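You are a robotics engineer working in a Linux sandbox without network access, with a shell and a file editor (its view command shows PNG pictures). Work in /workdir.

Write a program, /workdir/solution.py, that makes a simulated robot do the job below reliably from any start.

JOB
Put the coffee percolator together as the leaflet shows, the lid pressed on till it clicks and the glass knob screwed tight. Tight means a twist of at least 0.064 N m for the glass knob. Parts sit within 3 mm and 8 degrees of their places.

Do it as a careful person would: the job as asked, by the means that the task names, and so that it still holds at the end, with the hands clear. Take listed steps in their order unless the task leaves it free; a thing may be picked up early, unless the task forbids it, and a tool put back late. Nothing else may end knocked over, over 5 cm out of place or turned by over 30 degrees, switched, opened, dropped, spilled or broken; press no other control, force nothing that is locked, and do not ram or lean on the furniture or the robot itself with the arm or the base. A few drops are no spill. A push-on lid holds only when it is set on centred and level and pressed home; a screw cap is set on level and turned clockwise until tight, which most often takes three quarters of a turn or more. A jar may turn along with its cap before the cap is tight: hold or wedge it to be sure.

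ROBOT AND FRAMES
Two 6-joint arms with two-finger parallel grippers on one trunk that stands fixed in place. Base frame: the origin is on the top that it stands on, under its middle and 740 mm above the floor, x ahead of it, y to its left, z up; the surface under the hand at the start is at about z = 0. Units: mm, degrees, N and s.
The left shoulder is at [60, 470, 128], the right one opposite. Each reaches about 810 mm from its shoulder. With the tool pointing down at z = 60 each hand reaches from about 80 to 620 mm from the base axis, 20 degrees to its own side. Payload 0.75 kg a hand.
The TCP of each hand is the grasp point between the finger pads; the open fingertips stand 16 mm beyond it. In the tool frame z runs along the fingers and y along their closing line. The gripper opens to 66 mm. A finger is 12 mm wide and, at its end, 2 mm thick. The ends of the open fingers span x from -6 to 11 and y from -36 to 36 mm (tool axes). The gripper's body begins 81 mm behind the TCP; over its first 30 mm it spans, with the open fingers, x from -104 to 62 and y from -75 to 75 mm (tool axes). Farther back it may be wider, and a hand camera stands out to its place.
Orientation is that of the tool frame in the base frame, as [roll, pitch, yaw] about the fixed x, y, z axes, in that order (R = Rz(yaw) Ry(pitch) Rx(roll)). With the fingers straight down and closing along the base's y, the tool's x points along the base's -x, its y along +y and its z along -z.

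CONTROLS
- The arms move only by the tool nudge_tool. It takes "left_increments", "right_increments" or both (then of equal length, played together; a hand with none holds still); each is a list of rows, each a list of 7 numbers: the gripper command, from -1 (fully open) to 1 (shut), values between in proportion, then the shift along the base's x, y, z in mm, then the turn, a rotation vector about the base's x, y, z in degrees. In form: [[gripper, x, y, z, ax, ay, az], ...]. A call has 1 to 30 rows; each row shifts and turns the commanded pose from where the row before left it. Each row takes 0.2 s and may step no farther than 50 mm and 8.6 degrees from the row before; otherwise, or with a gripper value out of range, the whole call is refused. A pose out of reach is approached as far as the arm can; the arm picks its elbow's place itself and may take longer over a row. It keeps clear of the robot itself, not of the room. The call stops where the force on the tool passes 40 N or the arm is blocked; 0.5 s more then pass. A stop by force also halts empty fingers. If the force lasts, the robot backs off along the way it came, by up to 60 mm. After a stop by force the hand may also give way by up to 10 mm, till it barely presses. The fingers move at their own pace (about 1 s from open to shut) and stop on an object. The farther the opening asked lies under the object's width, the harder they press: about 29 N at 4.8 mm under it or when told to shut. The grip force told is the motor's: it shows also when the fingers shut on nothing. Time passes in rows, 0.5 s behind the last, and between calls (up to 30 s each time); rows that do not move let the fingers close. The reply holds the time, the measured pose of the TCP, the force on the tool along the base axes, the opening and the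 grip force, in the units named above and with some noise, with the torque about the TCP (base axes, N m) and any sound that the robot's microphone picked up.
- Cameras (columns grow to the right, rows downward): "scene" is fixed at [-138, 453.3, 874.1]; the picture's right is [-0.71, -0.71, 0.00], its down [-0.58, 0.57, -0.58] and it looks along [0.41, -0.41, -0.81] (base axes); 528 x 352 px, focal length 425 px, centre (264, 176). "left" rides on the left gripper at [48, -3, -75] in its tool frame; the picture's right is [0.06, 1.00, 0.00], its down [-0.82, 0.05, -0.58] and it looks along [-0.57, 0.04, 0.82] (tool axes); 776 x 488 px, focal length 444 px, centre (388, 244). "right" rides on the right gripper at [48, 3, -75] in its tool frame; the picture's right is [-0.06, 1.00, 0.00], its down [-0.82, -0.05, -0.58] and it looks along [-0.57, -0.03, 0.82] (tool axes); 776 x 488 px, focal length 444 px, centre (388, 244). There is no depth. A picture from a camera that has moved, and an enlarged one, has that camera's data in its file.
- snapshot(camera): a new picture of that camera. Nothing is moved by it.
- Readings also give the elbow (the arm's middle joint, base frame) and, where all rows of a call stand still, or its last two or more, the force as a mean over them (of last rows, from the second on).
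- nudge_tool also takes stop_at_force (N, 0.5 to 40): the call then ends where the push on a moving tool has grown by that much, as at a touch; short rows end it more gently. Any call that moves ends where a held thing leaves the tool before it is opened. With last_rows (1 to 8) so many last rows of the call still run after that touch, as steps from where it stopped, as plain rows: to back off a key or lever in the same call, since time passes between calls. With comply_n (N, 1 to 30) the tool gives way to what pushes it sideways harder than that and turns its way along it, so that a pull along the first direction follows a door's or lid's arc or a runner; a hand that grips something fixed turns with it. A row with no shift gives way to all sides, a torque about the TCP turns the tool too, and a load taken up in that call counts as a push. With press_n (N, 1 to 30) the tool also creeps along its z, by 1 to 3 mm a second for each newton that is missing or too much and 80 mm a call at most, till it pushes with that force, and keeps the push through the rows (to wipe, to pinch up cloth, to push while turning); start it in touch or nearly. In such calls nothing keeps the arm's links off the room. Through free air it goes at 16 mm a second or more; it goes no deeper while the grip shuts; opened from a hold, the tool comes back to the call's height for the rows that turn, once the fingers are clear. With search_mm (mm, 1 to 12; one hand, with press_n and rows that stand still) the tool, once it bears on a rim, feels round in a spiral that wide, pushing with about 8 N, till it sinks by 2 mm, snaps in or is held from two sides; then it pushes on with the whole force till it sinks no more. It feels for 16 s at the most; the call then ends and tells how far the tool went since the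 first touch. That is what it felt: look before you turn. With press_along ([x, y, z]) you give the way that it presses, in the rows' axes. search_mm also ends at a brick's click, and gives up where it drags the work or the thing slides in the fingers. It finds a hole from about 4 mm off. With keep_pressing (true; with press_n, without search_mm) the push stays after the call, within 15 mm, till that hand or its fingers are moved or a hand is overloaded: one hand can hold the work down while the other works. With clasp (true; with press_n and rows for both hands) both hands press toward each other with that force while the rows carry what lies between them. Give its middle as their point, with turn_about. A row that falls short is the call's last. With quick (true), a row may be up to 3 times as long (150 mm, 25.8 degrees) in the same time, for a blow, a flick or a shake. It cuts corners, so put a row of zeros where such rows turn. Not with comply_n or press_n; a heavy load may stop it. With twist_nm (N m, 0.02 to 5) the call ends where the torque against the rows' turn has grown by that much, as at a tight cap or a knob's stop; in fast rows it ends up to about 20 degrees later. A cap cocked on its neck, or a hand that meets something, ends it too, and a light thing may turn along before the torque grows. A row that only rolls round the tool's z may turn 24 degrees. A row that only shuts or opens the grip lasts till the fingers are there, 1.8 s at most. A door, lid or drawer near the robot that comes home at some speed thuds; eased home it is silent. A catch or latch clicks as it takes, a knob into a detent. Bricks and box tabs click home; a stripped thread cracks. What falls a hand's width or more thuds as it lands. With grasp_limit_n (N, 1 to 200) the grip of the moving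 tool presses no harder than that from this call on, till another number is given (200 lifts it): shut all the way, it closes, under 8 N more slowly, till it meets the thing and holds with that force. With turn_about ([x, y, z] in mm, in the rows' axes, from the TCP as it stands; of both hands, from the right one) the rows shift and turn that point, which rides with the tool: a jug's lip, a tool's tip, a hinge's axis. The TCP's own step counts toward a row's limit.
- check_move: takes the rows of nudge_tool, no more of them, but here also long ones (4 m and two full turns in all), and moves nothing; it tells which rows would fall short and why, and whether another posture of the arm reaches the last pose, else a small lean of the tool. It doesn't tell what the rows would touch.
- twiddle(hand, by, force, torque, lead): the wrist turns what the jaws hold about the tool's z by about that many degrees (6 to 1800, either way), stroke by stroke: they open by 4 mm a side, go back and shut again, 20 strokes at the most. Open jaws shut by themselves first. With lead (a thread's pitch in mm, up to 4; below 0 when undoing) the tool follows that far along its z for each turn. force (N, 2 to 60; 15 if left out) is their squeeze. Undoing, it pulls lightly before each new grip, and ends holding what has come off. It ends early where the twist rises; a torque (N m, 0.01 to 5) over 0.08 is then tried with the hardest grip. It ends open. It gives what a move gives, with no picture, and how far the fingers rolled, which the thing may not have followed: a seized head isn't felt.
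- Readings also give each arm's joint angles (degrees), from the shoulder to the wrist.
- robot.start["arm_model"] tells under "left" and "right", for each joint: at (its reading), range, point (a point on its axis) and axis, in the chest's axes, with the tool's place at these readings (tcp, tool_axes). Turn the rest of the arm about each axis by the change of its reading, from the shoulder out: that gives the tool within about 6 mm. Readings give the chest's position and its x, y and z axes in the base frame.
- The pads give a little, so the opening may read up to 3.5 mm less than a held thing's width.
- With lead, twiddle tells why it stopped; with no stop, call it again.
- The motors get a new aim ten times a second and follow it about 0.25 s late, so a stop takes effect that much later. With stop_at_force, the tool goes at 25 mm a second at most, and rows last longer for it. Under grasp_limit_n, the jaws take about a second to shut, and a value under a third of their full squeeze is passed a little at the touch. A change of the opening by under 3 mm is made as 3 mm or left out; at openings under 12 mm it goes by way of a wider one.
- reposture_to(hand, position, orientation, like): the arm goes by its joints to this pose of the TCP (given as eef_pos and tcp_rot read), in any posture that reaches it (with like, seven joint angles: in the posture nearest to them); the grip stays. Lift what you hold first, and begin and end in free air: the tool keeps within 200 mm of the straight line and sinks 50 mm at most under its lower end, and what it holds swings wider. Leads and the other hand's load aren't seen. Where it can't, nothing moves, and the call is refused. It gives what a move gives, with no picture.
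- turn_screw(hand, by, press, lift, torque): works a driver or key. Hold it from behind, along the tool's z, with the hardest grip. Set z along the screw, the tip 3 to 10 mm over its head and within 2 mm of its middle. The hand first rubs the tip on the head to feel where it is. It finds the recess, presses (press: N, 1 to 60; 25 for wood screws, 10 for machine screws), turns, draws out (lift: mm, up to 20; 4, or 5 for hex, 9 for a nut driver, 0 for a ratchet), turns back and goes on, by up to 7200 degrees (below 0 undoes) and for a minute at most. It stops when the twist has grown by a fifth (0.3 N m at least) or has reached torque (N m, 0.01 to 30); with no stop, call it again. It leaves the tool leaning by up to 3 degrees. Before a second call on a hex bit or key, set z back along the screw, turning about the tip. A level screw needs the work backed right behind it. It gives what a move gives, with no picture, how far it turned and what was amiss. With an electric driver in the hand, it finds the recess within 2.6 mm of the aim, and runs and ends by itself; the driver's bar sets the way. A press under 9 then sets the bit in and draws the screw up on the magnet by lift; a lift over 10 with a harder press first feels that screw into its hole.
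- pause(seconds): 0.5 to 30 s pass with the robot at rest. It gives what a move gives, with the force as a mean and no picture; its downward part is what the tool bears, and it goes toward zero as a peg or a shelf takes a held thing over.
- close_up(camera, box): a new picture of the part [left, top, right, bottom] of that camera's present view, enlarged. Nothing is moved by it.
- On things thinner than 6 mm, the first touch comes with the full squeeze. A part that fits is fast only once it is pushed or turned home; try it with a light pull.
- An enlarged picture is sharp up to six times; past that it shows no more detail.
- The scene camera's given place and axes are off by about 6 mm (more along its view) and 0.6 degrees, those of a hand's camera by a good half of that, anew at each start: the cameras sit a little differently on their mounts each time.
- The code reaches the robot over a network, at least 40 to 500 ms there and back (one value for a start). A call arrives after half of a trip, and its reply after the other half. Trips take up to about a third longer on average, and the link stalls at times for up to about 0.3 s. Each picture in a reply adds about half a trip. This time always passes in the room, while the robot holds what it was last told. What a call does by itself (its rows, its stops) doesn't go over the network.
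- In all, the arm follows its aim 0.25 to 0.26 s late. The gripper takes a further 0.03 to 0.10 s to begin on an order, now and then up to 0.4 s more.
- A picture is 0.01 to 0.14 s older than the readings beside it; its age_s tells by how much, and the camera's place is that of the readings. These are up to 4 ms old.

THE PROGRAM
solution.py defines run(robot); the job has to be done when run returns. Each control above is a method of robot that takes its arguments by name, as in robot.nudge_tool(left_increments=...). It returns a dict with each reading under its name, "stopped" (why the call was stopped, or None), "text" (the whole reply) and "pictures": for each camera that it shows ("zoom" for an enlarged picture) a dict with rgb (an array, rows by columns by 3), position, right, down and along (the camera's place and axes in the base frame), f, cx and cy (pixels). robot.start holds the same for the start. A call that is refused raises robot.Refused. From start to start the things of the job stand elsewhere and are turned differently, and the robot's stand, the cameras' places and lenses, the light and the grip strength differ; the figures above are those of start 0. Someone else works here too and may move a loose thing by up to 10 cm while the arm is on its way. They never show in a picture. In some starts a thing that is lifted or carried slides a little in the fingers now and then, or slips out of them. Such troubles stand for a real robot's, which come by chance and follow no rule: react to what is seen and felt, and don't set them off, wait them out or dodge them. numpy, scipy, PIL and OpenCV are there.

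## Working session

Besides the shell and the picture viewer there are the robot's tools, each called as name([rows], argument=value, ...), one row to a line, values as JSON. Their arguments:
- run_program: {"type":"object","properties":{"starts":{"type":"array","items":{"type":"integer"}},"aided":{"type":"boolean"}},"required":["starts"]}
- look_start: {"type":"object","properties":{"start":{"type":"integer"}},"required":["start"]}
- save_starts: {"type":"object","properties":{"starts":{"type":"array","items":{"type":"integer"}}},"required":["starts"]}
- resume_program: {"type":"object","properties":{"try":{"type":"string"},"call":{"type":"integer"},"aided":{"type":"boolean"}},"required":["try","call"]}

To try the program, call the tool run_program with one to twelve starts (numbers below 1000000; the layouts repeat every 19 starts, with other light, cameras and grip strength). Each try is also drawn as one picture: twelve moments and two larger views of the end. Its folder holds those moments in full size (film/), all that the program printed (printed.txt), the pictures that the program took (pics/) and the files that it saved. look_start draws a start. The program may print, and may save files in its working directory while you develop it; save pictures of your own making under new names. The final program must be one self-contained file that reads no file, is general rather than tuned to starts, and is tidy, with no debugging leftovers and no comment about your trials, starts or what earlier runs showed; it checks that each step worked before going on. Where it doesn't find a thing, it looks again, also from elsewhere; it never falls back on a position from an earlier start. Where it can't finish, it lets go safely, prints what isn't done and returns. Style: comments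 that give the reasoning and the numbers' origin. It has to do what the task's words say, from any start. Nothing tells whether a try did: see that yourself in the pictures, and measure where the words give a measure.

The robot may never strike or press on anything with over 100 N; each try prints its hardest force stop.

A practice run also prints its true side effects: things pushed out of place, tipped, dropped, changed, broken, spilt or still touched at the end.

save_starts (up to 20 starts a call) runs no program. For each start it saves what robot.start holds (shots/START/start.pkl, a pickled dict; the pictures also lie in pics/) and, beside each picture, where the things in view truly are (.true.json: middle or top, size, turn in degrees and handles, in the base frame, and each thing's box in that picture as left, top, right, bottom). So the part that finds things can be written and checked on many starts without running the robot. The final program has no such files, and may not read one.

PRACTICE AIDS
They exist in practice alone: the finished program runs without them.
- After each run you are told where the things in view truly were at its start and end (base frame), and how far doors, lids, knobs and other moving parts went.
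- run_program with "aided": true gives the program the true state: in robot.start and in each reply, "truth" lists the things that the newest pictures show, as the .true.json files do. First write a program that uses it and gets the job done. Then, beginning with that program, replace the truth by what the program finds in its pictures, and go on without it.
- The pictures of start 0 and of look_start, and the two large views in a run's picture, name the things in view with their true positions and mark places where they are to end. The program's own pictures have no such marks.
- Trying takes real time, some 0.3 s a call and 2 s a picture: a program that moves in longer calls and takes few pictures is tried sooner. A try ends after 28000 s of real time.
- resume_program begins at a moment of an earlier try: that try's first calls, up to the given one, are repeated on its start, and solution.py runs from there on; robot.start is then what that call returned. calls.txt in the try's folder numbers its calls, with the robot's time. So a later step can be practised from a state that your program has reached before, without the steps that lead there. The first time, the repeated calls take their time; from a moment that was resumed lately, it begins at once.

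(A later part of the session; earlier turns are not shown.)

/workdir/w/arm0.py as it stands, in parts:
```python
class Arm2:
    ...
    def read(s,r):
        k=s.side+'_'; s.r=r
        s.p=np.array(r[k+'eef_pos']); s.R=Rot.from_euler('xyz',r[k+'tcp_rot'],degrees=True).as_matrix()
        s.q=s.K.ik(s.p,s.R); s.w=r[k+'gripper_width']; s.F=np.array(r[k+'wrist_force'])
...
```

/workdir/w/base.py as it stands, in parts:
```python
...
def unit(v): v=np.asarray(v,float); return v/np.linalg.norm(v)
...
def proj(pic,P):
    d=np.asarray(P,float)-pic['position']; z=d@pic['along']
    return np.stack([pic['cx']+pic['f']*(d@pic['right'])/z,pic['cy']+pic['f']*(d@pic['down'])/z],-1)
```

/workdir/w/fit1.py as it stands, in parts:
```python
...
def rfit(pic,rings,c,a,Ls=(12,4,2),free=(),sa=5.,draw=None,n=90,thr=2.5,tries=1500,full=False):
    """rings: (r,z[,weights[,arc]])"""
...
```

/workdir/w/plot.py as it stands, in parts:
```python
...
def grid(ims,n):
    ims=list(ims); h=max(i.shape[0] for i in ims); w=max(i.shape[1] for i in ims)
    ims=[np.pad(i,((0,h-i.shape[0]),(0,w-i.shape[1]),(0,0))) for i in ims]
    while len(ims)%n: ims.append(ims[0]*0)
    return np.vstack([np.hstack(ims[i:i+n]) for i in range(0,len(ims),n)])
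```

View /workdir/w/a.png

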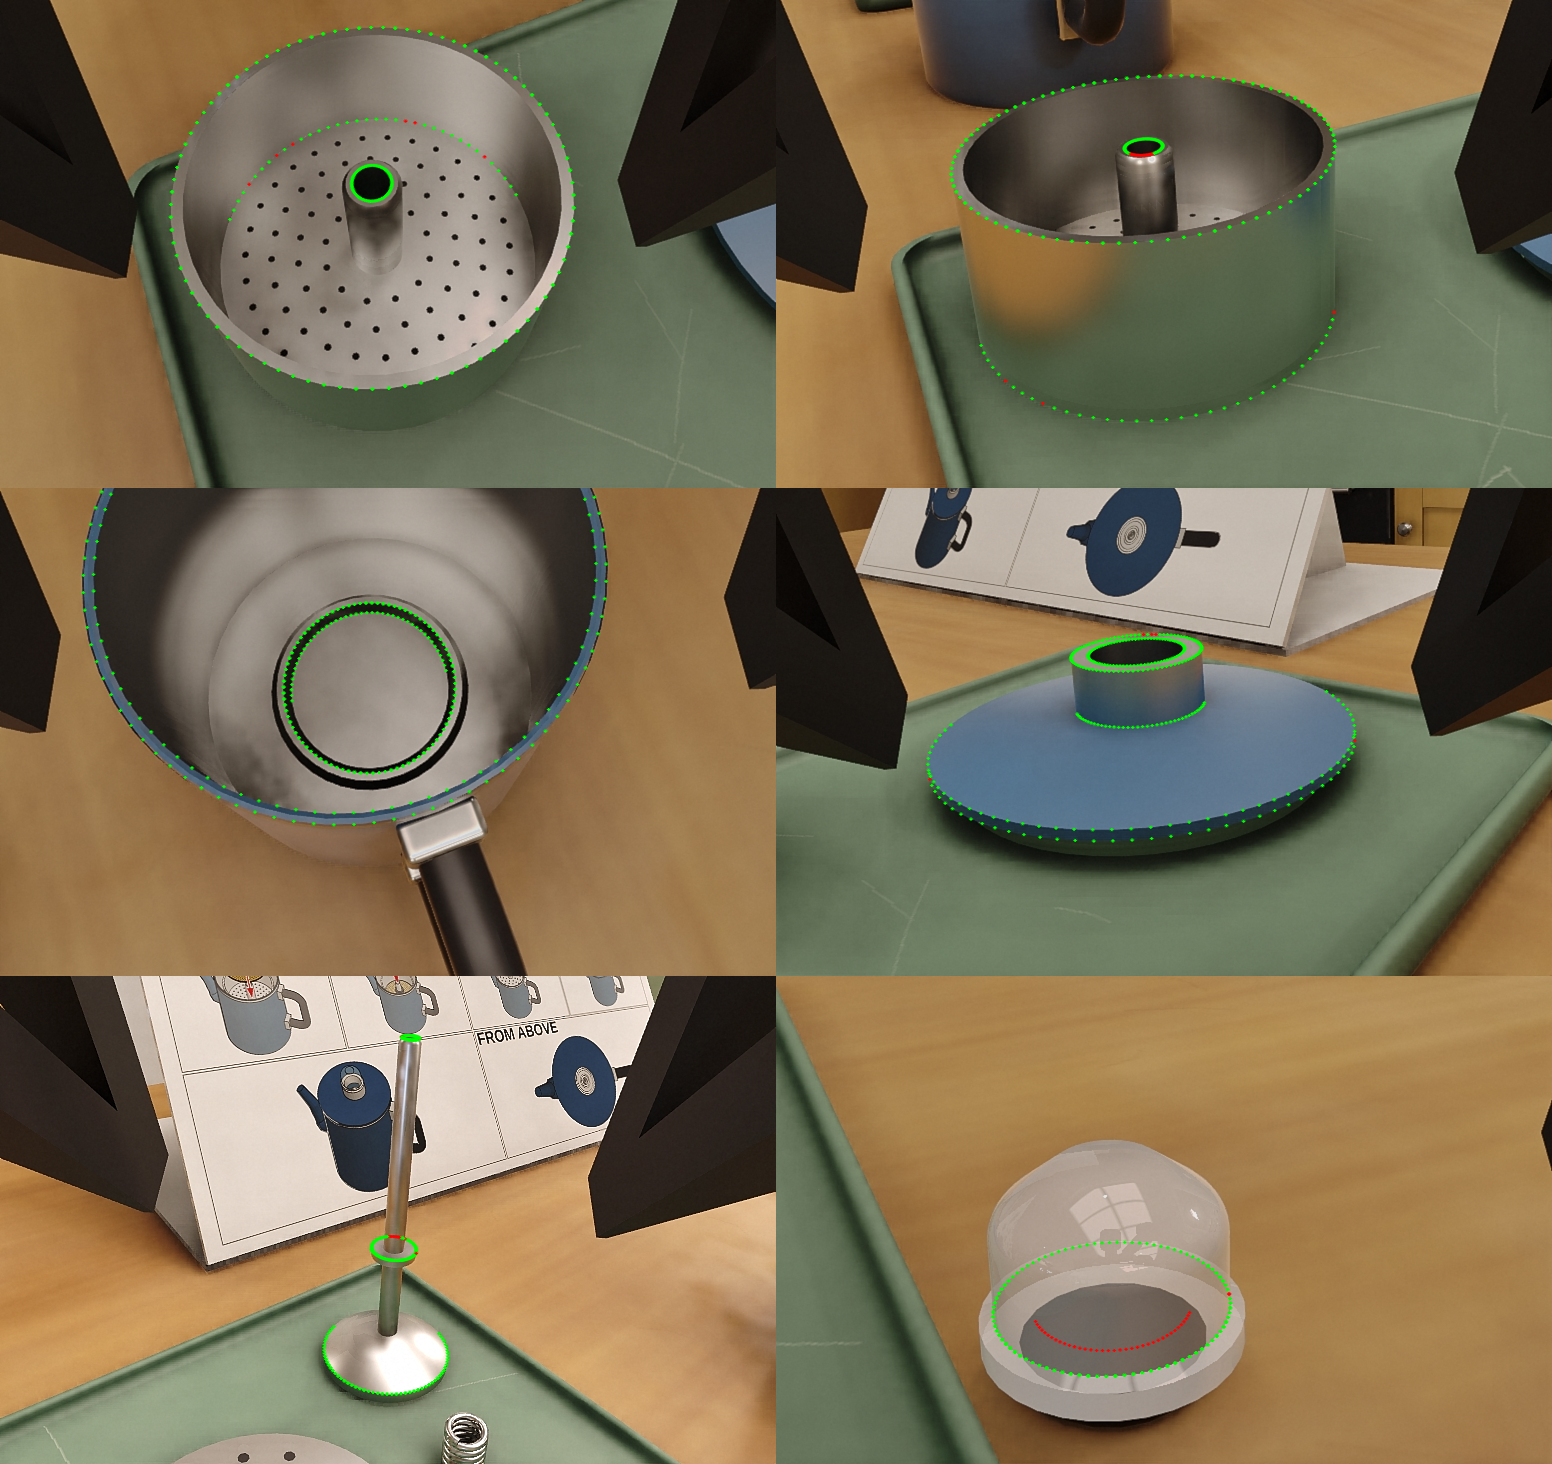

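View /workdir/w/b.png

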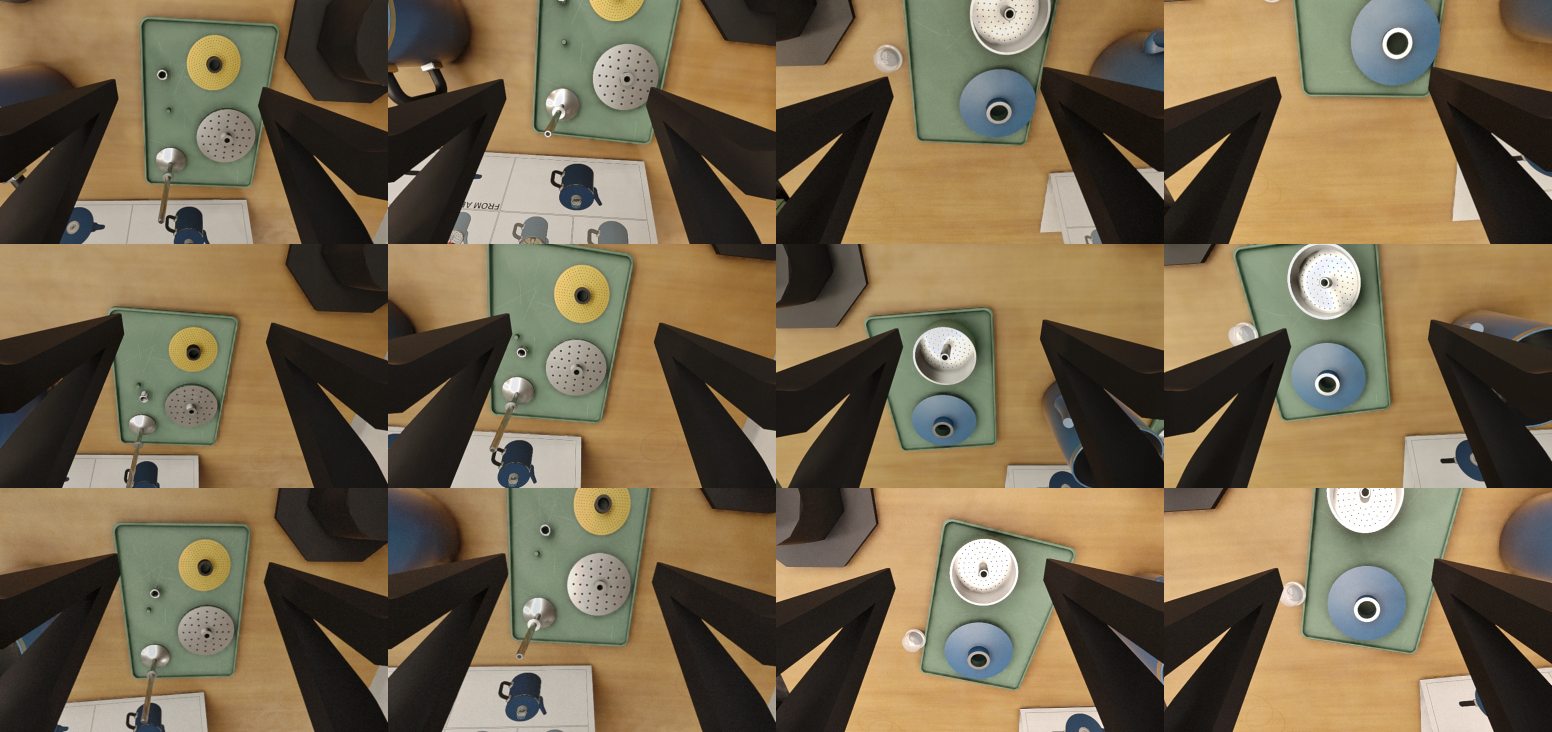

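```bash
cd /workdir; cat > w/e8.py <<'E'
import sys; sys.path.insert(0,'w')
from fit1 import *
from plot import *
from scipy.ndimage import maximum_filter
o={x[0]:x for x in pickle.load(open('runs/003_start0/survey.pkl','rb'))}
def scan(pic,c,a,rs,zs,arc,top=6):
    img=cv2.GaussianBlur(pic['rgb'].astype('f4'),(0,0),.7); u=unit(np.cross(a,np.cross(pic['position']-c,a))); v=np.cross(a,u)
    th=np.radians(np.r_[np.linspace(*arc,30),-np.linspace(*arc,30)]); S=np.zeros((len(rs),len(zs)))
    for i,r in enumerate(rs):
        f=lambda t:proj(pic,c+zs[:,None,None]*a+r*(np.cos(t)[:,None]*u+np.sin(t)[:,None]*v))
        P=f(th); T=f(th+.01)-P; N=T[...,::-1]*[1,-1]; N/=np.linalg.norm(N,axis=2)[...,None]
        g=lambda Q:cv2.remap(img,(Q[...,0]-.5).astype('f4'),(Q[...,1]-.5).astype('f4'),1)
        S[i]=np.sqrt(np.linalg.norm(g(P+N*.6)-g(P-N*.6),axis=2)).mean(1)
    pk=np.argwhere(S==maximum_filter(S,(7,11))); pk=sorted(pk,key=lambda k:-S[tuple(k)])[:top]
    print('   ',arc,' '.join('(%.2f,%.1f|%.1f)'%(rs[i],zs[j],S[i,j]) for i,j in pk))
def go(nm,rings,c,a,scans,sa=5,Ls=(25,8,3,2)):
    pic=o[nm][2]; a=unit([*np.radians(a),1])
    c,a,rr,fr,sd=rfit(pic,rings,c,a,Ls=Ls,sa=sa,tries=5000); print(nm,c,np.degrees(a[:2]),fr,round(sd,2))
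    for r0,r1,z0,z1,arc in scans: scan(pic,c,a,np.arange(r0,r1,.05),np.arange(z0,z1,.1),arc)
N=(0,90);F=(90,180);A=(0,180)
go('basket',[[44,42],[4.45,41]],[168.9,-169.2,5.5],[-1.7,-1.1],[(40,45,39,45,A),(3.5,8,37,43,A),(39,43,0,5,F)],Ls=(3,2))
go('basket2',[[44,42],[4.45,41]],[167.8,-172,9.7],[-2,-.8],[(40,45,39,45,A),(3.5,8,36,43,A)],Ls=(3,2))
go('pot2',[[55,135,-B],[52.8,135,B]],[201.6,35.6,3],[-1.6,-1.7],[(51,57,128,137,A),(23,33,0,11,A),(23,33,0,11,F),(23,33,0,11,N),(48,55,0,8,F)],Ls=(3,2))
go('stem',[[25,3,None,(1,-.5)],[9,50]],[353.8,194.9,6.5],[-1.1,-1.6],[(23,27,-3,6,N),(7,11,44,53,N),(3,5,8,18,N),(1.5,5,128,138,A)],sa=.3,Ls=(3,2))
go('knob',[[18,10,None,(1,-.3)],[12.7,6]],[174.6,-333.8,1],[-1.9,-.6],[(11,19,0,24,A),(11,19,0,24,N)],sa=.5,Ls=(3,2))
go('knob2',[[18,10,None,(1,-.5)],[18,6,None,(1,.3)],[12.7,6],[16,10]],[174,-334,1],[-2,-.6],[(11,19,-4,30,A),(11,19,-4,30,N)],sa=2)
go('spreader2',[[47,7],[4.5,19]],[305.3,283.8,5.3],[-1.5,-1.5],[(43,49,-2,9,N),(7,11,5,20,N)],Ls=(3,2))
go('lid2',[[58,10,None,(1,-.3)],[18,31.6],[13.3,31.6]],[303,-215.9,12.5],[-2,-.4],[(48,56,-3,6,(0,45))],Ls=(3,2))
E
python3 w/e8.py
```

```text
basket [ 168.87 -169.2     5.59] [-1.7  -1.08] [1. 1.] 0.13
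    (0, 180) (44.00,42.0|6.9) (41.40,42.1|5.5) (43.60,39.3|3.9) (41.15,44.9|2.8) (41.70,44.9|2.8) (40.00,44.1|2.5)
    (0, 180) (4.45,41.0|9.6) (5.85,41.1|6.1) (5.25,39.3|5.9) (5.10,42.7|5.3) (6.90,39.3|5.0) (6.85,37.0|4.6)
    (90, 180) (41.40,3.1|3.3) (39.70,1.2|1.7) (40.25,0.0|1.7) (39.00,2.6|1.7) (42.90,4.2|1.3) (41.70,4.9|1.2)
basket2 [ 167.78 -172.02    9.7 ] [-2.04 -0.8 ] [1.   0.79] 0.15
    (0, 180) (41.40,42.0|5.9) (44.00,42.0|5.1) (42.50,42.7|4.5) (41.35,43.1|3.6) (40.65,43.5|3.1) (42.80,41.2|2.9)
    (0, 180) (4.50,41.0|7.6) (3.50,37.9|5.3) (5.70,41.0|5.1) (3.55,39.9|5.0) (6.05,40.2|4.4) (6.60,39.9|4.4)
pot2 [201.67  35.03   3.18] [-1.68 -1.45] [1.   0.92] 0.47
    (0, 180) (52.90,134.5|4.3) (54.90,134.6|3.6) (55.00,135.7|3.6) (55.55,133.3|3.1) (53.50,131.6|2.8) (53.95,136.9|2.5)
    (0, 180) (27.90,9.7|9.9) (25.80,5.6|9.7) (32.35,5.0|8.8) (30.15,9.3|8.6) (30.25,10.9|7.9) (26.80,1.5|7.4)
    (90, 180) (27.95,9.5|9.3) (25.85,5.3|8.7) (32.40,4.8|7.1) (30.25,8.9|6.5) (30.70,0.0|6.0) (32.95,0.4|5.7)
    (0, 90) (30.15,9.7|10.7) (25.80,5.9|10.6) (27.90,10.0|10.5) (32.35,4.8|10.4) (26.65,0.0|7.1) (23.70,9.9|1.1)
    (90, 180) (53.50,3.5|2.7) (50.25,5.7|2.1) (51.15,1.0|2.1) (51.45,0.3|2.1) (53.65,7.9|2.0) (54.75,5.4|2.0)
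stem [353.84 194.8    6.23] [-0.54 -1.42] [1.   0.63] 0.35
    (0, 90) (25.05,3.0|11.4) (24.70,-1.5|4.6) (24.70,-3.0|4.6) (26.90,-1.2|4.1) (26.10,-1.9|4.1) (23.40,5.7|2.0)
    (0, 90) (8.15,46.4|5.6) (8.70,49.8|5.5) (7.95,49.3|5.4) (7.80,52.4|3.3) (9.85,44.0|2.3) (10.10,44.1|2.3)
    (0, 90) (3.90,12.1|9.8) (4.10,15.1|4.6) (4.15,17.0|4.5) (3.00,8.6|3.7)
    (0, 180) (1.70,133.8|9.2) (1.75,133.0|8.1) (3.15,132.7|6.9) (2.95,131.7|6.5) (4.20,131.4|6.4) (3.50,135.0|5.8)
knob [ 174.54 -333.83    1.25] [-1.91 -0.61] [0.94 1.  ] 0.31
    (0, 180) (18.00,9.9|5.7) (12.70,6.0|5.6) (15.75,23.9|5.2) (17.95,5.9|4.9) (15.95,11.0|4.1) (17.50,8.1|3.3)
    (0, 90) (18.00,10.0|6.9) (18.00,6.1|6.7) (12.70,5.9|5.7) (16.00,11.1|5.6) (17.50,16.1|3.5) (12.55,0.1|3.2)
knob2 [ 175.4  -330.88   -0.08] [-3.88  2.77] [0.12 0.76 0.22 0.17] 0.48
    (0, 180) (18.55,-1.1|3.8) (18.95,-0.7|3.7) (12.40,-2.5|3.5) (17.70,5.7|3.3) (15.60,-3.9|3.3) (16.80,4.8|3.3)
    (0, 90) (18.60,-1.1|5.6) (17.70,5.7|5.2) (16.75,4.8|4.5) (17.35,-2.3|4.3) (15.40,3.6|3.5) (12.60,-2.0|3.4)
spreader2 [305.32 283.85   5.36] [-1.47 -1.53] [1. 1.] 0.12
    (0, 90) (47.00,7.0|8.3) (47.35,5.0|4.6) (46.95,5.1|4.2) (47.25,0.0|3.8) (43.05,4.5|3.4) (45.85,4.0|3.1)
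    (0, 90) (8.85,18.9|6.7) (9.05,7.0|4.1) (7.00,19.9|3.9) (8.35,6.6|3.4) (9.15,17.6|3.1) (9.15,15.4|2.6)
lid2 [ 303.05 -215.89   12.43] [-2.04 -0.36] [1.   0.97 1.  ] 0.19
    (0, 45) (50.85,5.9|4.9) (49.30,5.1|4.6) (48.95,4.9|4.6) (50.75,-0.3|4.0) (50.15,-0.7|4.0) (55.95,-1.2|3.3)
```

```bash
cd /workdir; mkdir -p src; cat > src/a_head.py <<'E'
from collections import namedtuple

import cv2
import numpy as np
from scipy.ndimage import gaussian_filter1d, maximum_filter
from scipy.optimize import least_squares
from scipy.spatial.transform import Rotation

UP = np.array([0.0, 0.0, 1.0])


def unit(v):
    return np.asarray(v, float) / np.linalg.norm(v)


def turn(vector):
    """Rotation matrix of a rotation vector in degrees."""
    return Rotation.from_rotvec(np.radians(vector)).as_matrix()


def turn_of(matrix):
    """Rotation vector in degrees of a rotation matrix."""
    return np.degrees(Rotation.from_matrix(matrix).as_rotvec())


def swing(a, b):
    """Shortest rotation vector in degrees that takes the unit vector a to b."""
    normal = np.cross(a, b)
    size = np.linalg.norm(normal)
    return normal / max(size, 1e-9) * np.degrees(np.arctan2(size, a @ b))


def angle(a, b):
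    return np.linalg.norm(swing(a, b))


def flat(v):
    """Length of a vector's level part."""
    return np.hypot(v[0], v[1])


def bearing(v):
    return np.degrees(np.arctan2(v[1], v[0]))


E
cat > src/b_vision.py <<'E'
# ---------------------------------------------------------------------------
# The parts.  All are turned shapes, so each is a list of circles and cylinder
# outlines about its axis: radii and heights over its foot in mm, measured in
# enlarged pictures.  "shade" weighs the change of red, green and blue going
# outward across the edge where its sign is known; "arc" is the stretch that
# shows, in degrees to either side of the direction of the camera.
# ---------------------------------------------------------------------------

Edge = namedtuple("Edge", "r z shade arc top", defaults=(None, (0, 180), None))
BLUE, YELLOW, LIGHT = np.array([[-1, 0, 1], [0.9, 0.2, -0.5], [0.58, 0.58, 0.58]])
NEAR, FAR = (0, 85), (95, 180)

SHAPES = {
    "pot": [Edge(55, 135, -BLUE), Edge(52.85, 135, BLUE)],
    "stem": [Edge(25, 3, arc=(0, 150)), Edge(8.8, 50, arc=(0, 140)), Edge(4, 60, top=128),
             Edge(1.9, 134, LIGHT)],
    "spring": [Edge(7.5, 14.8, arc=(80, 180)), Edge(5, 14.8), Edge(7.3, 2, top=14)],
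    "basket": [Edge(44, 42), Edge(41.4, 42), Edge(4.5, 41, LIGHT)],
    "filter": [Edge(38.5, 2, -YELLOW), Edge(11, 16, arc=(80, 180)), Edge(7.45, 16, LIGHT)],
    "spreader": [Edge(47, 7), Edge(4.5, 19, LIGHT), Edge(9, 19, arc=(0, 90))],
    "lid": [Edge(58, 10, -BLUE), Edge(18, 31.6), Edge(13.3, 31.6, LIGHT)],
    "knob": [Edge(18, 10, arc=(0, 120)), Edge(18, 6, arc=(0, 70)), Edge(12.7, 6, LIGHT),
             Edge(16, 12, top=23)],
}

Sighting = namedtuple("Sighting", "foot axis match seen")


class Picture:
    """A picture with its camera's place, and a mask of what the fingers leave free."""

    def __init__(self, raw, position, axes):
        self.rgb = raw["rgb"].astype(np.float32)
        self.position, self.axes = position, axes
        self.f, self.centre = raw["f"], np.array([raw["cx"], raw["cy"]])
        self.free = np.zeros(self.rgb.shape[:2], np.uint8)
        self.free[3:-3, 3:-3] = 1

    def project(self, points):
        local = (points - self.position) @ self.axes
        return self.centre + self.f * local[..., :2] / np.maximum(local[..., 2:], 1.0)

    def scale(self, point):
        """Pixels to the millimetre at that point."""
        return self.f / max((point - self.position) @ self.axes[:, 2], 1.0)

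    def hide(self, corners):
        hull = cv2.convexHull(self.project(corners).astype(np.int32))
        cv2.fillConvexPoly(self.free, hull, 0)

    def shows(self, pixels):
        return sample(self.free, pixels[None], cv2.INTER_NEAREST, cv2.BORDER_CONSTANT)[0] > 0


def sample(image, pixels, way=cv2.INTER_LINEAR, border=cv2.BORDER_REPLICATE):
    # A pixel's middle lies half a pixel past its index.
    return cv2.remap(image, (pixels - 0.5).astype(np.float32), None, way, borderMode=border)


def across(axis, toward):
    """Two unit vectors square to the axis, the first as near to "toward" as may be."""
    second = unit(np.cross(axis, toward + 1e-6))
    return np.cross(second, axis), second


def outline(edges, foot, axis, eye):
    """Points along the edges as seen from the eye: place, tangent, outward way, edge number."""
    u, v = across(axis, eye - foot)
    found = []
    for number, edge in enumerate(edges):
        if edge.top is None:
            # Large circles get more points, since they tell more.
            count = int((12 + 5 * np.sqrt(edge.r)) * (edge.arc[1] - edge.arc[0]) / 180)
            half = np.radians(np.linspace(*edge.arc, 2 * count + 1)[1::2])
            height = np.full(count, float(edge.z))
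        else:
            count = int(3 * np.sqrt(edge.top - edge.z))
            half = np.full(count, np.arccos(min(edge.r / max((eye - foot) @ u, 1e-6), 1)))
            height = np.linspace(edge.z, edge.top, count)
        around, height = np.r_[half, -half][:, None], np.r_[height, height][:, None]
        outward = np.cos(around) * u + np.sin(around) * v
        tangent = np.cross(axis, outward) if edge.top is None else np.tile(axis, (2 * count, 1))
        found.append((foot + edge.r * outward + height * axis, tangent, outward,
                      np.full(2 * count, number)))
    return [np.concatenate(column) for column in zip(*found)]


def edges_across(picture, pixels, normals, shades, reach):
    """The three strongest edges within reach (px) along each normal: offsets and weights."""
    steps = np.arange(-reach - 4, reach + 4.1, 0.5)
    along = normals[:, ::-1] * [1, -1]
    colour = sum(sample(picture.rgb, (pixels + side * along)[:, None] + steps[:, None] * normals[:, None])
                 for side in (-1, 0, 1)) / 3
    slope = 2 * gaussian_filter1d(colour, 1.6, axis=1, order=1)[:, 6:-6]
    signed = shades.any(axis=1)[:, None]
    strength = np.where(signed, np.einsum("ijk,ik->ij", slope, shades), np.linalg.norm(slope, axis=2))
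    before, here, after = strength[:, :-2], strength[:, 1:-1], strength[:, 2:]
    # Grain gives slopes of up to 2 grey levels a pixel; from 12 on an edge is beyond doubt.
    peaks = np.where((here > before) & (here >= after) & (here > 2.5), here, 0)
    offsets = steps[7:-7] + 0.25 * (before - after) / np.minimum(before - 2 * here + after, -1e-6)
    best = np.argsort(-peaks, axis=1)[:, :3]
    peaks, offsets = np.take_along_axis(peaks, best, 1), np.take_along_axis(offsets, best, 1)
    return np.where(peaks > 0, offsets, 1e3), np.sqrt(np.minimum(peaks / 12, 1))


def agree(jacobian, offsets, weights, stiffness, rest, slack, guess):
    """The step that puts most points on an edge; the stiffness draws it toward "rest".

    Rims have two edges close together and much is hidden, so with "guess" random
    handfuls of edges are tried first and the one that suits most others is kept."""
    size = jacobian.shape[1]
    step = np.zeros(size)
    if guess:
        chance = weights.ravel() ** 2 + 1e-9
        picks = np.random.default_rng(0).choice(chance.size, (1500, size), p=chance / chance.sum())
        rows, wanted = jacobian[picks // 3], offsets.ravel()[picks][..., None]
        steps = np.linalg.solve(rows.transpose(0, 2, 1) @ rows + stiffness,
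                                ((rows * wanted).sum(1) + stiffness @ rest)[..., None])[..., 0]
        steps[0] = 0
        miss = ((steps @ jacobian.T)[..., None] - offsets).astype(np.float32) / (1.5 * slack)
        fit = (weights.astype(np.float32) * np.maximum(0, 1 - miss * miss)).max(2).sum(1)
        step = steps[np.argmax(fit - 2 * (((steps - rest) @ stiffness) * (steps - rest)).sum(1))]
    every = np.arange(len(offsets))
    for width in slack * np.array([3, 2.2, 1.8, 1.5, 1.5, 1.5]):
        nearest = np.abs(offsets - (jacobian @ step)[:, None]).argmin(1)
        miss = offsets[every, nearest] - jacobian @ step
        weight = weights[every, nearest] * np.maximum(0, 1 - (miss / width) ** 2) ** 2
        step = np.linalg.solve(jacobian.T @ (jacobian * weight[:, None]) + stiffness,
                               jacobian.T @ (weight * offsets[every, nearest]) + stiffness @ rest)
    return step, weights[every, nearest] * (np.abs(miss) < slack)


def pixel_frame(picture, points, tangents, outward):
    """Pixels, outward normals in the picture, and the pixels moved along them per mm of shift."""
    pixels = picture.project(points)
    moved = np.stack([(picture.project(points + 0.01 * e) - pixels) * 100 for e in np.eye(3)], 2)
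    normals = np.einsum("ijk,ik->ij", moved, tangents)[:, ::-1] * [1, -1]
    normals /= np.linalg.norm(normals, axis=1)[:, None] + 1e-9
    normals *= np.where(np.einsum("ij,ijk,ik->i", normals, moved, outward) < 0, -1, 1)[:, None]
    return pixels, normals, np.einsum("ij,ijk->ik", normals, moved)


def fit(picture, edges, foot, axis, reach=3.0, lean=5.0, rise=30.0):
    """Lay a shape on the picture's edges, from a guess that is right to "reach" mm.

    "lean" (degrees) and "rise" (mm) say how far its axis and height are in doubt."""
    first_foot, first_axis = foot, axis
    shades = np.array([np.zeros(3) if e.shade is None else e.shade for e in edges])
    scale = picture.scale(foot + edges[0].z * axis)
    # The circles are really polygons, up to 0.12 mm off round.
    slack = max(1.0, 0.12 * scale)
    for span, guess in ((max(reach * scale, 4), True), (max(reach * scale / 2, 4), True),
                        (3 * slack, False), (2 * slack, False)):
        points, tangents, outward, number = outline(edges, foot, axis, picture.position)
        pixels, normals, shift = pixel_frame(picture, points, tangents, outward)
        shown = picture.shows(pixels)
        if shown.sum() < 12:
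            return Sighting(foot, axis, 0.0, 0.0)
        pivot = foot + edges[0].z * axis
        tilts = np.array(across(axis, np.array([0.3, 0.9, 0.1])))
        jacobian = np.c_[shift, np.radians(np.cross(points - pivot, shift) @ tilts.T)][shown]
        offsets, weights = edges_across(picture, pixels[shown], normals[shown], shades[number[shown]], span)
        stiffness = np.diag((slack / np.array([30, 30, rise, lean, lean])) ** 2)
        rest = np.r_[first_foot + edges[0].z * first_axis - pivot, tilts @ swing(axis, first_axis)]
        step, hits = agree(jacobian, offsets, weights, stiffness, rest, slack, guess)
        axis = turn(step[3:] @ tilts) @ axis
        foot = pivot + step[:3] - edges[0].z * axis
    return Sighting(foot, axis, hits.mean(), shown.mean())


def candidates(picture, edges, foot, axis, half, heights, count):
    """Likely places of a shape within "half" mm of the foot, best first.

    The picture is drawn flat into the plane of each circle, where the circle is
    round, and every place is scored by how well the edges there run round it."""
    circles = [e for e in edges if e.top is None and e.r >= 0.3 * edges[0].r]
    scale = picture.scale(foot)
    grain = max(edges[0].r / 30, half / 200, 0.7 / scale)
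    smooth = cv2.GaussianBlur(picture.rgb, (0, 0), max(0.5, 0.5 * grain * scale))
    u, v = across(axis, picture.position - foot)
    cells = int((half + edges[0].r) / grain) + 3
    x, y = np.meshgrid(*[np.arange(-cells, cells + 1) * grain] * 2)
    plane = foot + x[..., None] * u + y[..., None] * v
    scores = np.zeros((len(heights),) + x.shape, np.float32)
    for edge in circles:
        size = int(edge.r / grain) + 3
        i, j = np.meshgrid(*[np.arange(-size, size + 1)] * 2)
        around = np.arctan2(j, i)
        band = np.exp(-0.5 * (np.hypot(i, j) - edge.r / grain) ** 2)
        band *= (np.degrees(np.abs(around)) >= edge.arc[0]) & (np.degrees(np.abs(around)) <= edge.arc[1])
        band *= np.sqrt(edge.r) / band.sum()
        for score, height in zip(scores, heights):
            pixels = picture.project(plane + (height + edge.z) * axis)
            drawn = sample(smooth, pixels)
            free = sample(picture.free, pixels, cv2.INTER_NEAREST, cv2.BORDER_CONSTANT)
            gx, gy = cv2.Sobel(drawn, -1, 1, 0) / 8, cv2.Sobel(drawn, -1, 0, 1) / 8
            xx, yy, xy = (np.einsum("ijk,ijk->ij", a, b) for a, b in ((gx, gx), (gy, gy), (gx, gy)))
            # Each edge counts alike once its slope is over 5 grey levels a cell.
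            norm = free / (xx + yy + 25)
            score += cv2.filter2D((xx - yy) * norm, -1, band * np.cos(2 * around))
            score += cv2.filter2D(2 * xy * norm, -1, band * np.sin(2 * around))
    best = np.where(np.maximum(np.abs(x), np.abs(y)) <= half, scores.max(0), 0)
    rows, columns = np.nonzero((best == maximum_filter(best, int(0.5 * edges[0].r / grain) | 1)) & (best > 0))
    order = np.argsort(-best[rows, columns])[:count]
    return [plane[i, j] + heights[scores[:, i, j].argmax()] * axis for i, j in zip(rows[order], columns[order])]


def finger_corners(opening, side, margin):
    """Corners, in the tool frame, of a wedge round one finger (side is +1 or -1)."""
    return np.array([[1 + x * (5 + margin + 0.42 * back), side * (opening / 2 + y), 15.5 - back + margin]
                     for back in (0, 58) for x in (-1, 1) for y in (-margin, 2 + margin + 0.5 * back)])


E
cat > w/lib.py <<'E'
import pickle,glob,sys,time
sys.path.insert(0,'/workdir/w')
for f in sorted(glob.glob('/workdir/src/[a-y]_*.py')): exec(compile(open(f).read(),f,'exec'))
from plot import *
np.set_printoptions(precision=2,suppress=True,linewidth=170)
NAMES={'percolator pot':'pot','pump stem':'stem','coil spring':'spring','coffee basket':'basket','mesh filter':'filter','water spreader':'spreader','percolator lid':'lid','glass knob':'knob'}
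def draw(pic,items,mask=True):
    d=pic.rgb.astype('u1').copy()
    if mask:
        cs,_=cv2.findContours(pic.free,cv2.RETR_LIST,cv2.CHAIN_APPROX_SIMPLE); cv2.drawContours(d,cs,-1,(255,0,255),1)
    for edges,s in items:
        for p in pic.project(outline(edges,s.foot,s.axis,pic.position)[0]):
            if abs(p).max()<5000: cv2.circle(d,(int((p[0]-.5)*16),int((p[1]-.5)*16)),14,(255,0,0),-1,cv2.LINE_AA,4)
    return d[...,::-1].copy()
def rawpic(raw,p,R,w):
    pic=Picture(raw,np.array(raw['position']),np.array([raw['right'],raw['down'],raw['along']]).T)
    for s in (-1,1): pic.hide(p+finger_corners(w,s,2.5)@R.T)
    return pic
E
cat > w/e9.py <<'E'
exec(open('w/lib.py').read())
OBS={}; ims=[]
for st in (3,8,13):
    tr,o=pickle.load(open(f'runs/007_start{st}/exp.pkl','rb')); OBS[st]=[]; res={}
    for n,(side,tag,p,R,q,raw,w) in enumerate(o):
        pic=rawpic(raw,p,R,w); items=[]
        for nm,t in tr.items():
            if nm not in NAMES or (tag!='over' and tag!=nm): continue
            k=NAMES[nm]; E=SHAPES[k]; foot=np.array([*t['centre'][:2],t['foot_top_z'][0]])
            if pic.shows(pic.project(outline(E,foot,UP,pic.position)[0])).mean()<.5: continue
            ss=[fit(pic,E,c,UP,4) for c in candidates(pic,E,foot,UP,45,np.arange(-15,31,7.5),3)]
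            s=max(ss,key=lambda s:s.match*min(s.seen,.6)); items.append((E,s))
            res.setdefault(k,[]).append('%.2f/%.0f'%(s.match,angle(s.axis,UP))); OBS[st].append((side,k,foot,p,R,q,raw['position'],s.foot,s.axis,s.match,s.seen,n))
        if st==3 and n in (0,12,16,20,23,27): ims.append(draw(pic,items))
    for k in res: print(st,k,' '.join(res[k]))
pickle.dump(OBS,open('w/obs.pkl','wb')); cv2.imwrite('w/a.png',grid(ims,2))
E
time python3 w/e9.py
```

```text
3 stem 0.84/4 0.97/4 0.98/3 0.56/2 0.99/3 0.84/3 0.50/2 0.95/5
3 spring 1.00/4 0.96/1 0.99/3 1.00/5 1.00/9 1.00/1
3 filter 1.00/4 1.00/3 1.00/4 1.00/3 1.00/3
3 spreader 0.98/4 0.98/3 0.96/3 0.82/3 0.97/4 0.93/4 0.96/4 0.94/5
3 pot 0.82/3 0.78/3 0.98/4 0.98/4 0.90/3 0.99/3 0.96/3 0.99/3 0.84/5 0.90/5 0.95/4 0.85/5 0.95/5 0.85/5 0.95/5 0.93/5
3 lid 0.72/3 0.98/5 0.98/5 0.98/5 0.96/5 0.97/5 0.95/5 0.97/5
3 knob 0.82/8 0.82/5 0.25/7 0.93/7 0.79/7 0.97/7 0.88/4 0.80/4
3 basket 0.95/3 0.95/5 0.95/5 0.92/3 1.00/5
8 stem 0.92/4 0.94/3 0.93/3 0.97/3 0.96/3 0.60/0 0.97/3 0.85/2
8 spring 0.97/4 0.93/1 0.84/5 0.97/4 0.96/2 1.00/6 0.98/4 0.97/7 0.61/8
8 filter 1.00/3 1.00/3 1.00/3 1.00/3 1.00/3 1.00/3 1.00/3 0.88/1
8 spreader 0.92/3 0.99/3 0.96/3 0.98/3 0.93/3 0.99/3 0.90/2
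8 pot 0.72/3 0.72/2 0.85/3 0.98/2 0.99/3 0.98/3 0.93/3 0.81/2 0.96/2 0.98/2 0.96/2 0.98/1 0.97/2 0.97/2 0.95/1
8 basket 0.84/3 0.83/2 0.92/4 0.97/1 0.99/1 0.99/2 0.94/2 0.98/2
8 lid 0.63/3 0.99/2 0.98/2 0.97/1 0.98/1 0.98/2 0.96/2
8 knob 0.93/3 0.95/7 0.96/5 0.91/10 0.89/6
13 stem 0.89/2 0.97/2 0.95/2 0.97/1 0.97/2 0.80/2 0.91/2 0.95/2 0.55/2
13 spring 0.91/1 1.00/3 0.98/4 1.00/5 1.00/2 1.00/4 1.00/5 0.65/8
13 filter 0.99/3 1.00/2 1.00/2 1.00/3 1.00/3 1.00/2 1.00/2 0.90/1
13 spreader 0.98/2 0.97/2 0.88/3 0.69/3 0.83/4 0.95/2 0.83/3 0.91/1
13 pot 0.93/3 0.74/2 0.99/2 0.96/2 0.89/2 0.96/2 0.97/2 0.97/3 0.94/1 0.96/0 0.91/1 0.98/0 0.99/1 0.99/1 0.97/1 0.96/1
13 basket 0.80/1 0.91/2 0.96/1 0.86/2 0.89/1 1.00/1 0.97/0
13 lid 0.82/3 0.99/1 0.99/1 0.99/1 0.90/0 0.92/1 0.98/1 0.99/1
13 knob 0.74/2 0.92/11 0.89/11 0.98/8 0.89/12 1.00/4 0.99/3 0.90/10
real	0m32.638s
user	1m1.985s
sys	0m0.355s
```

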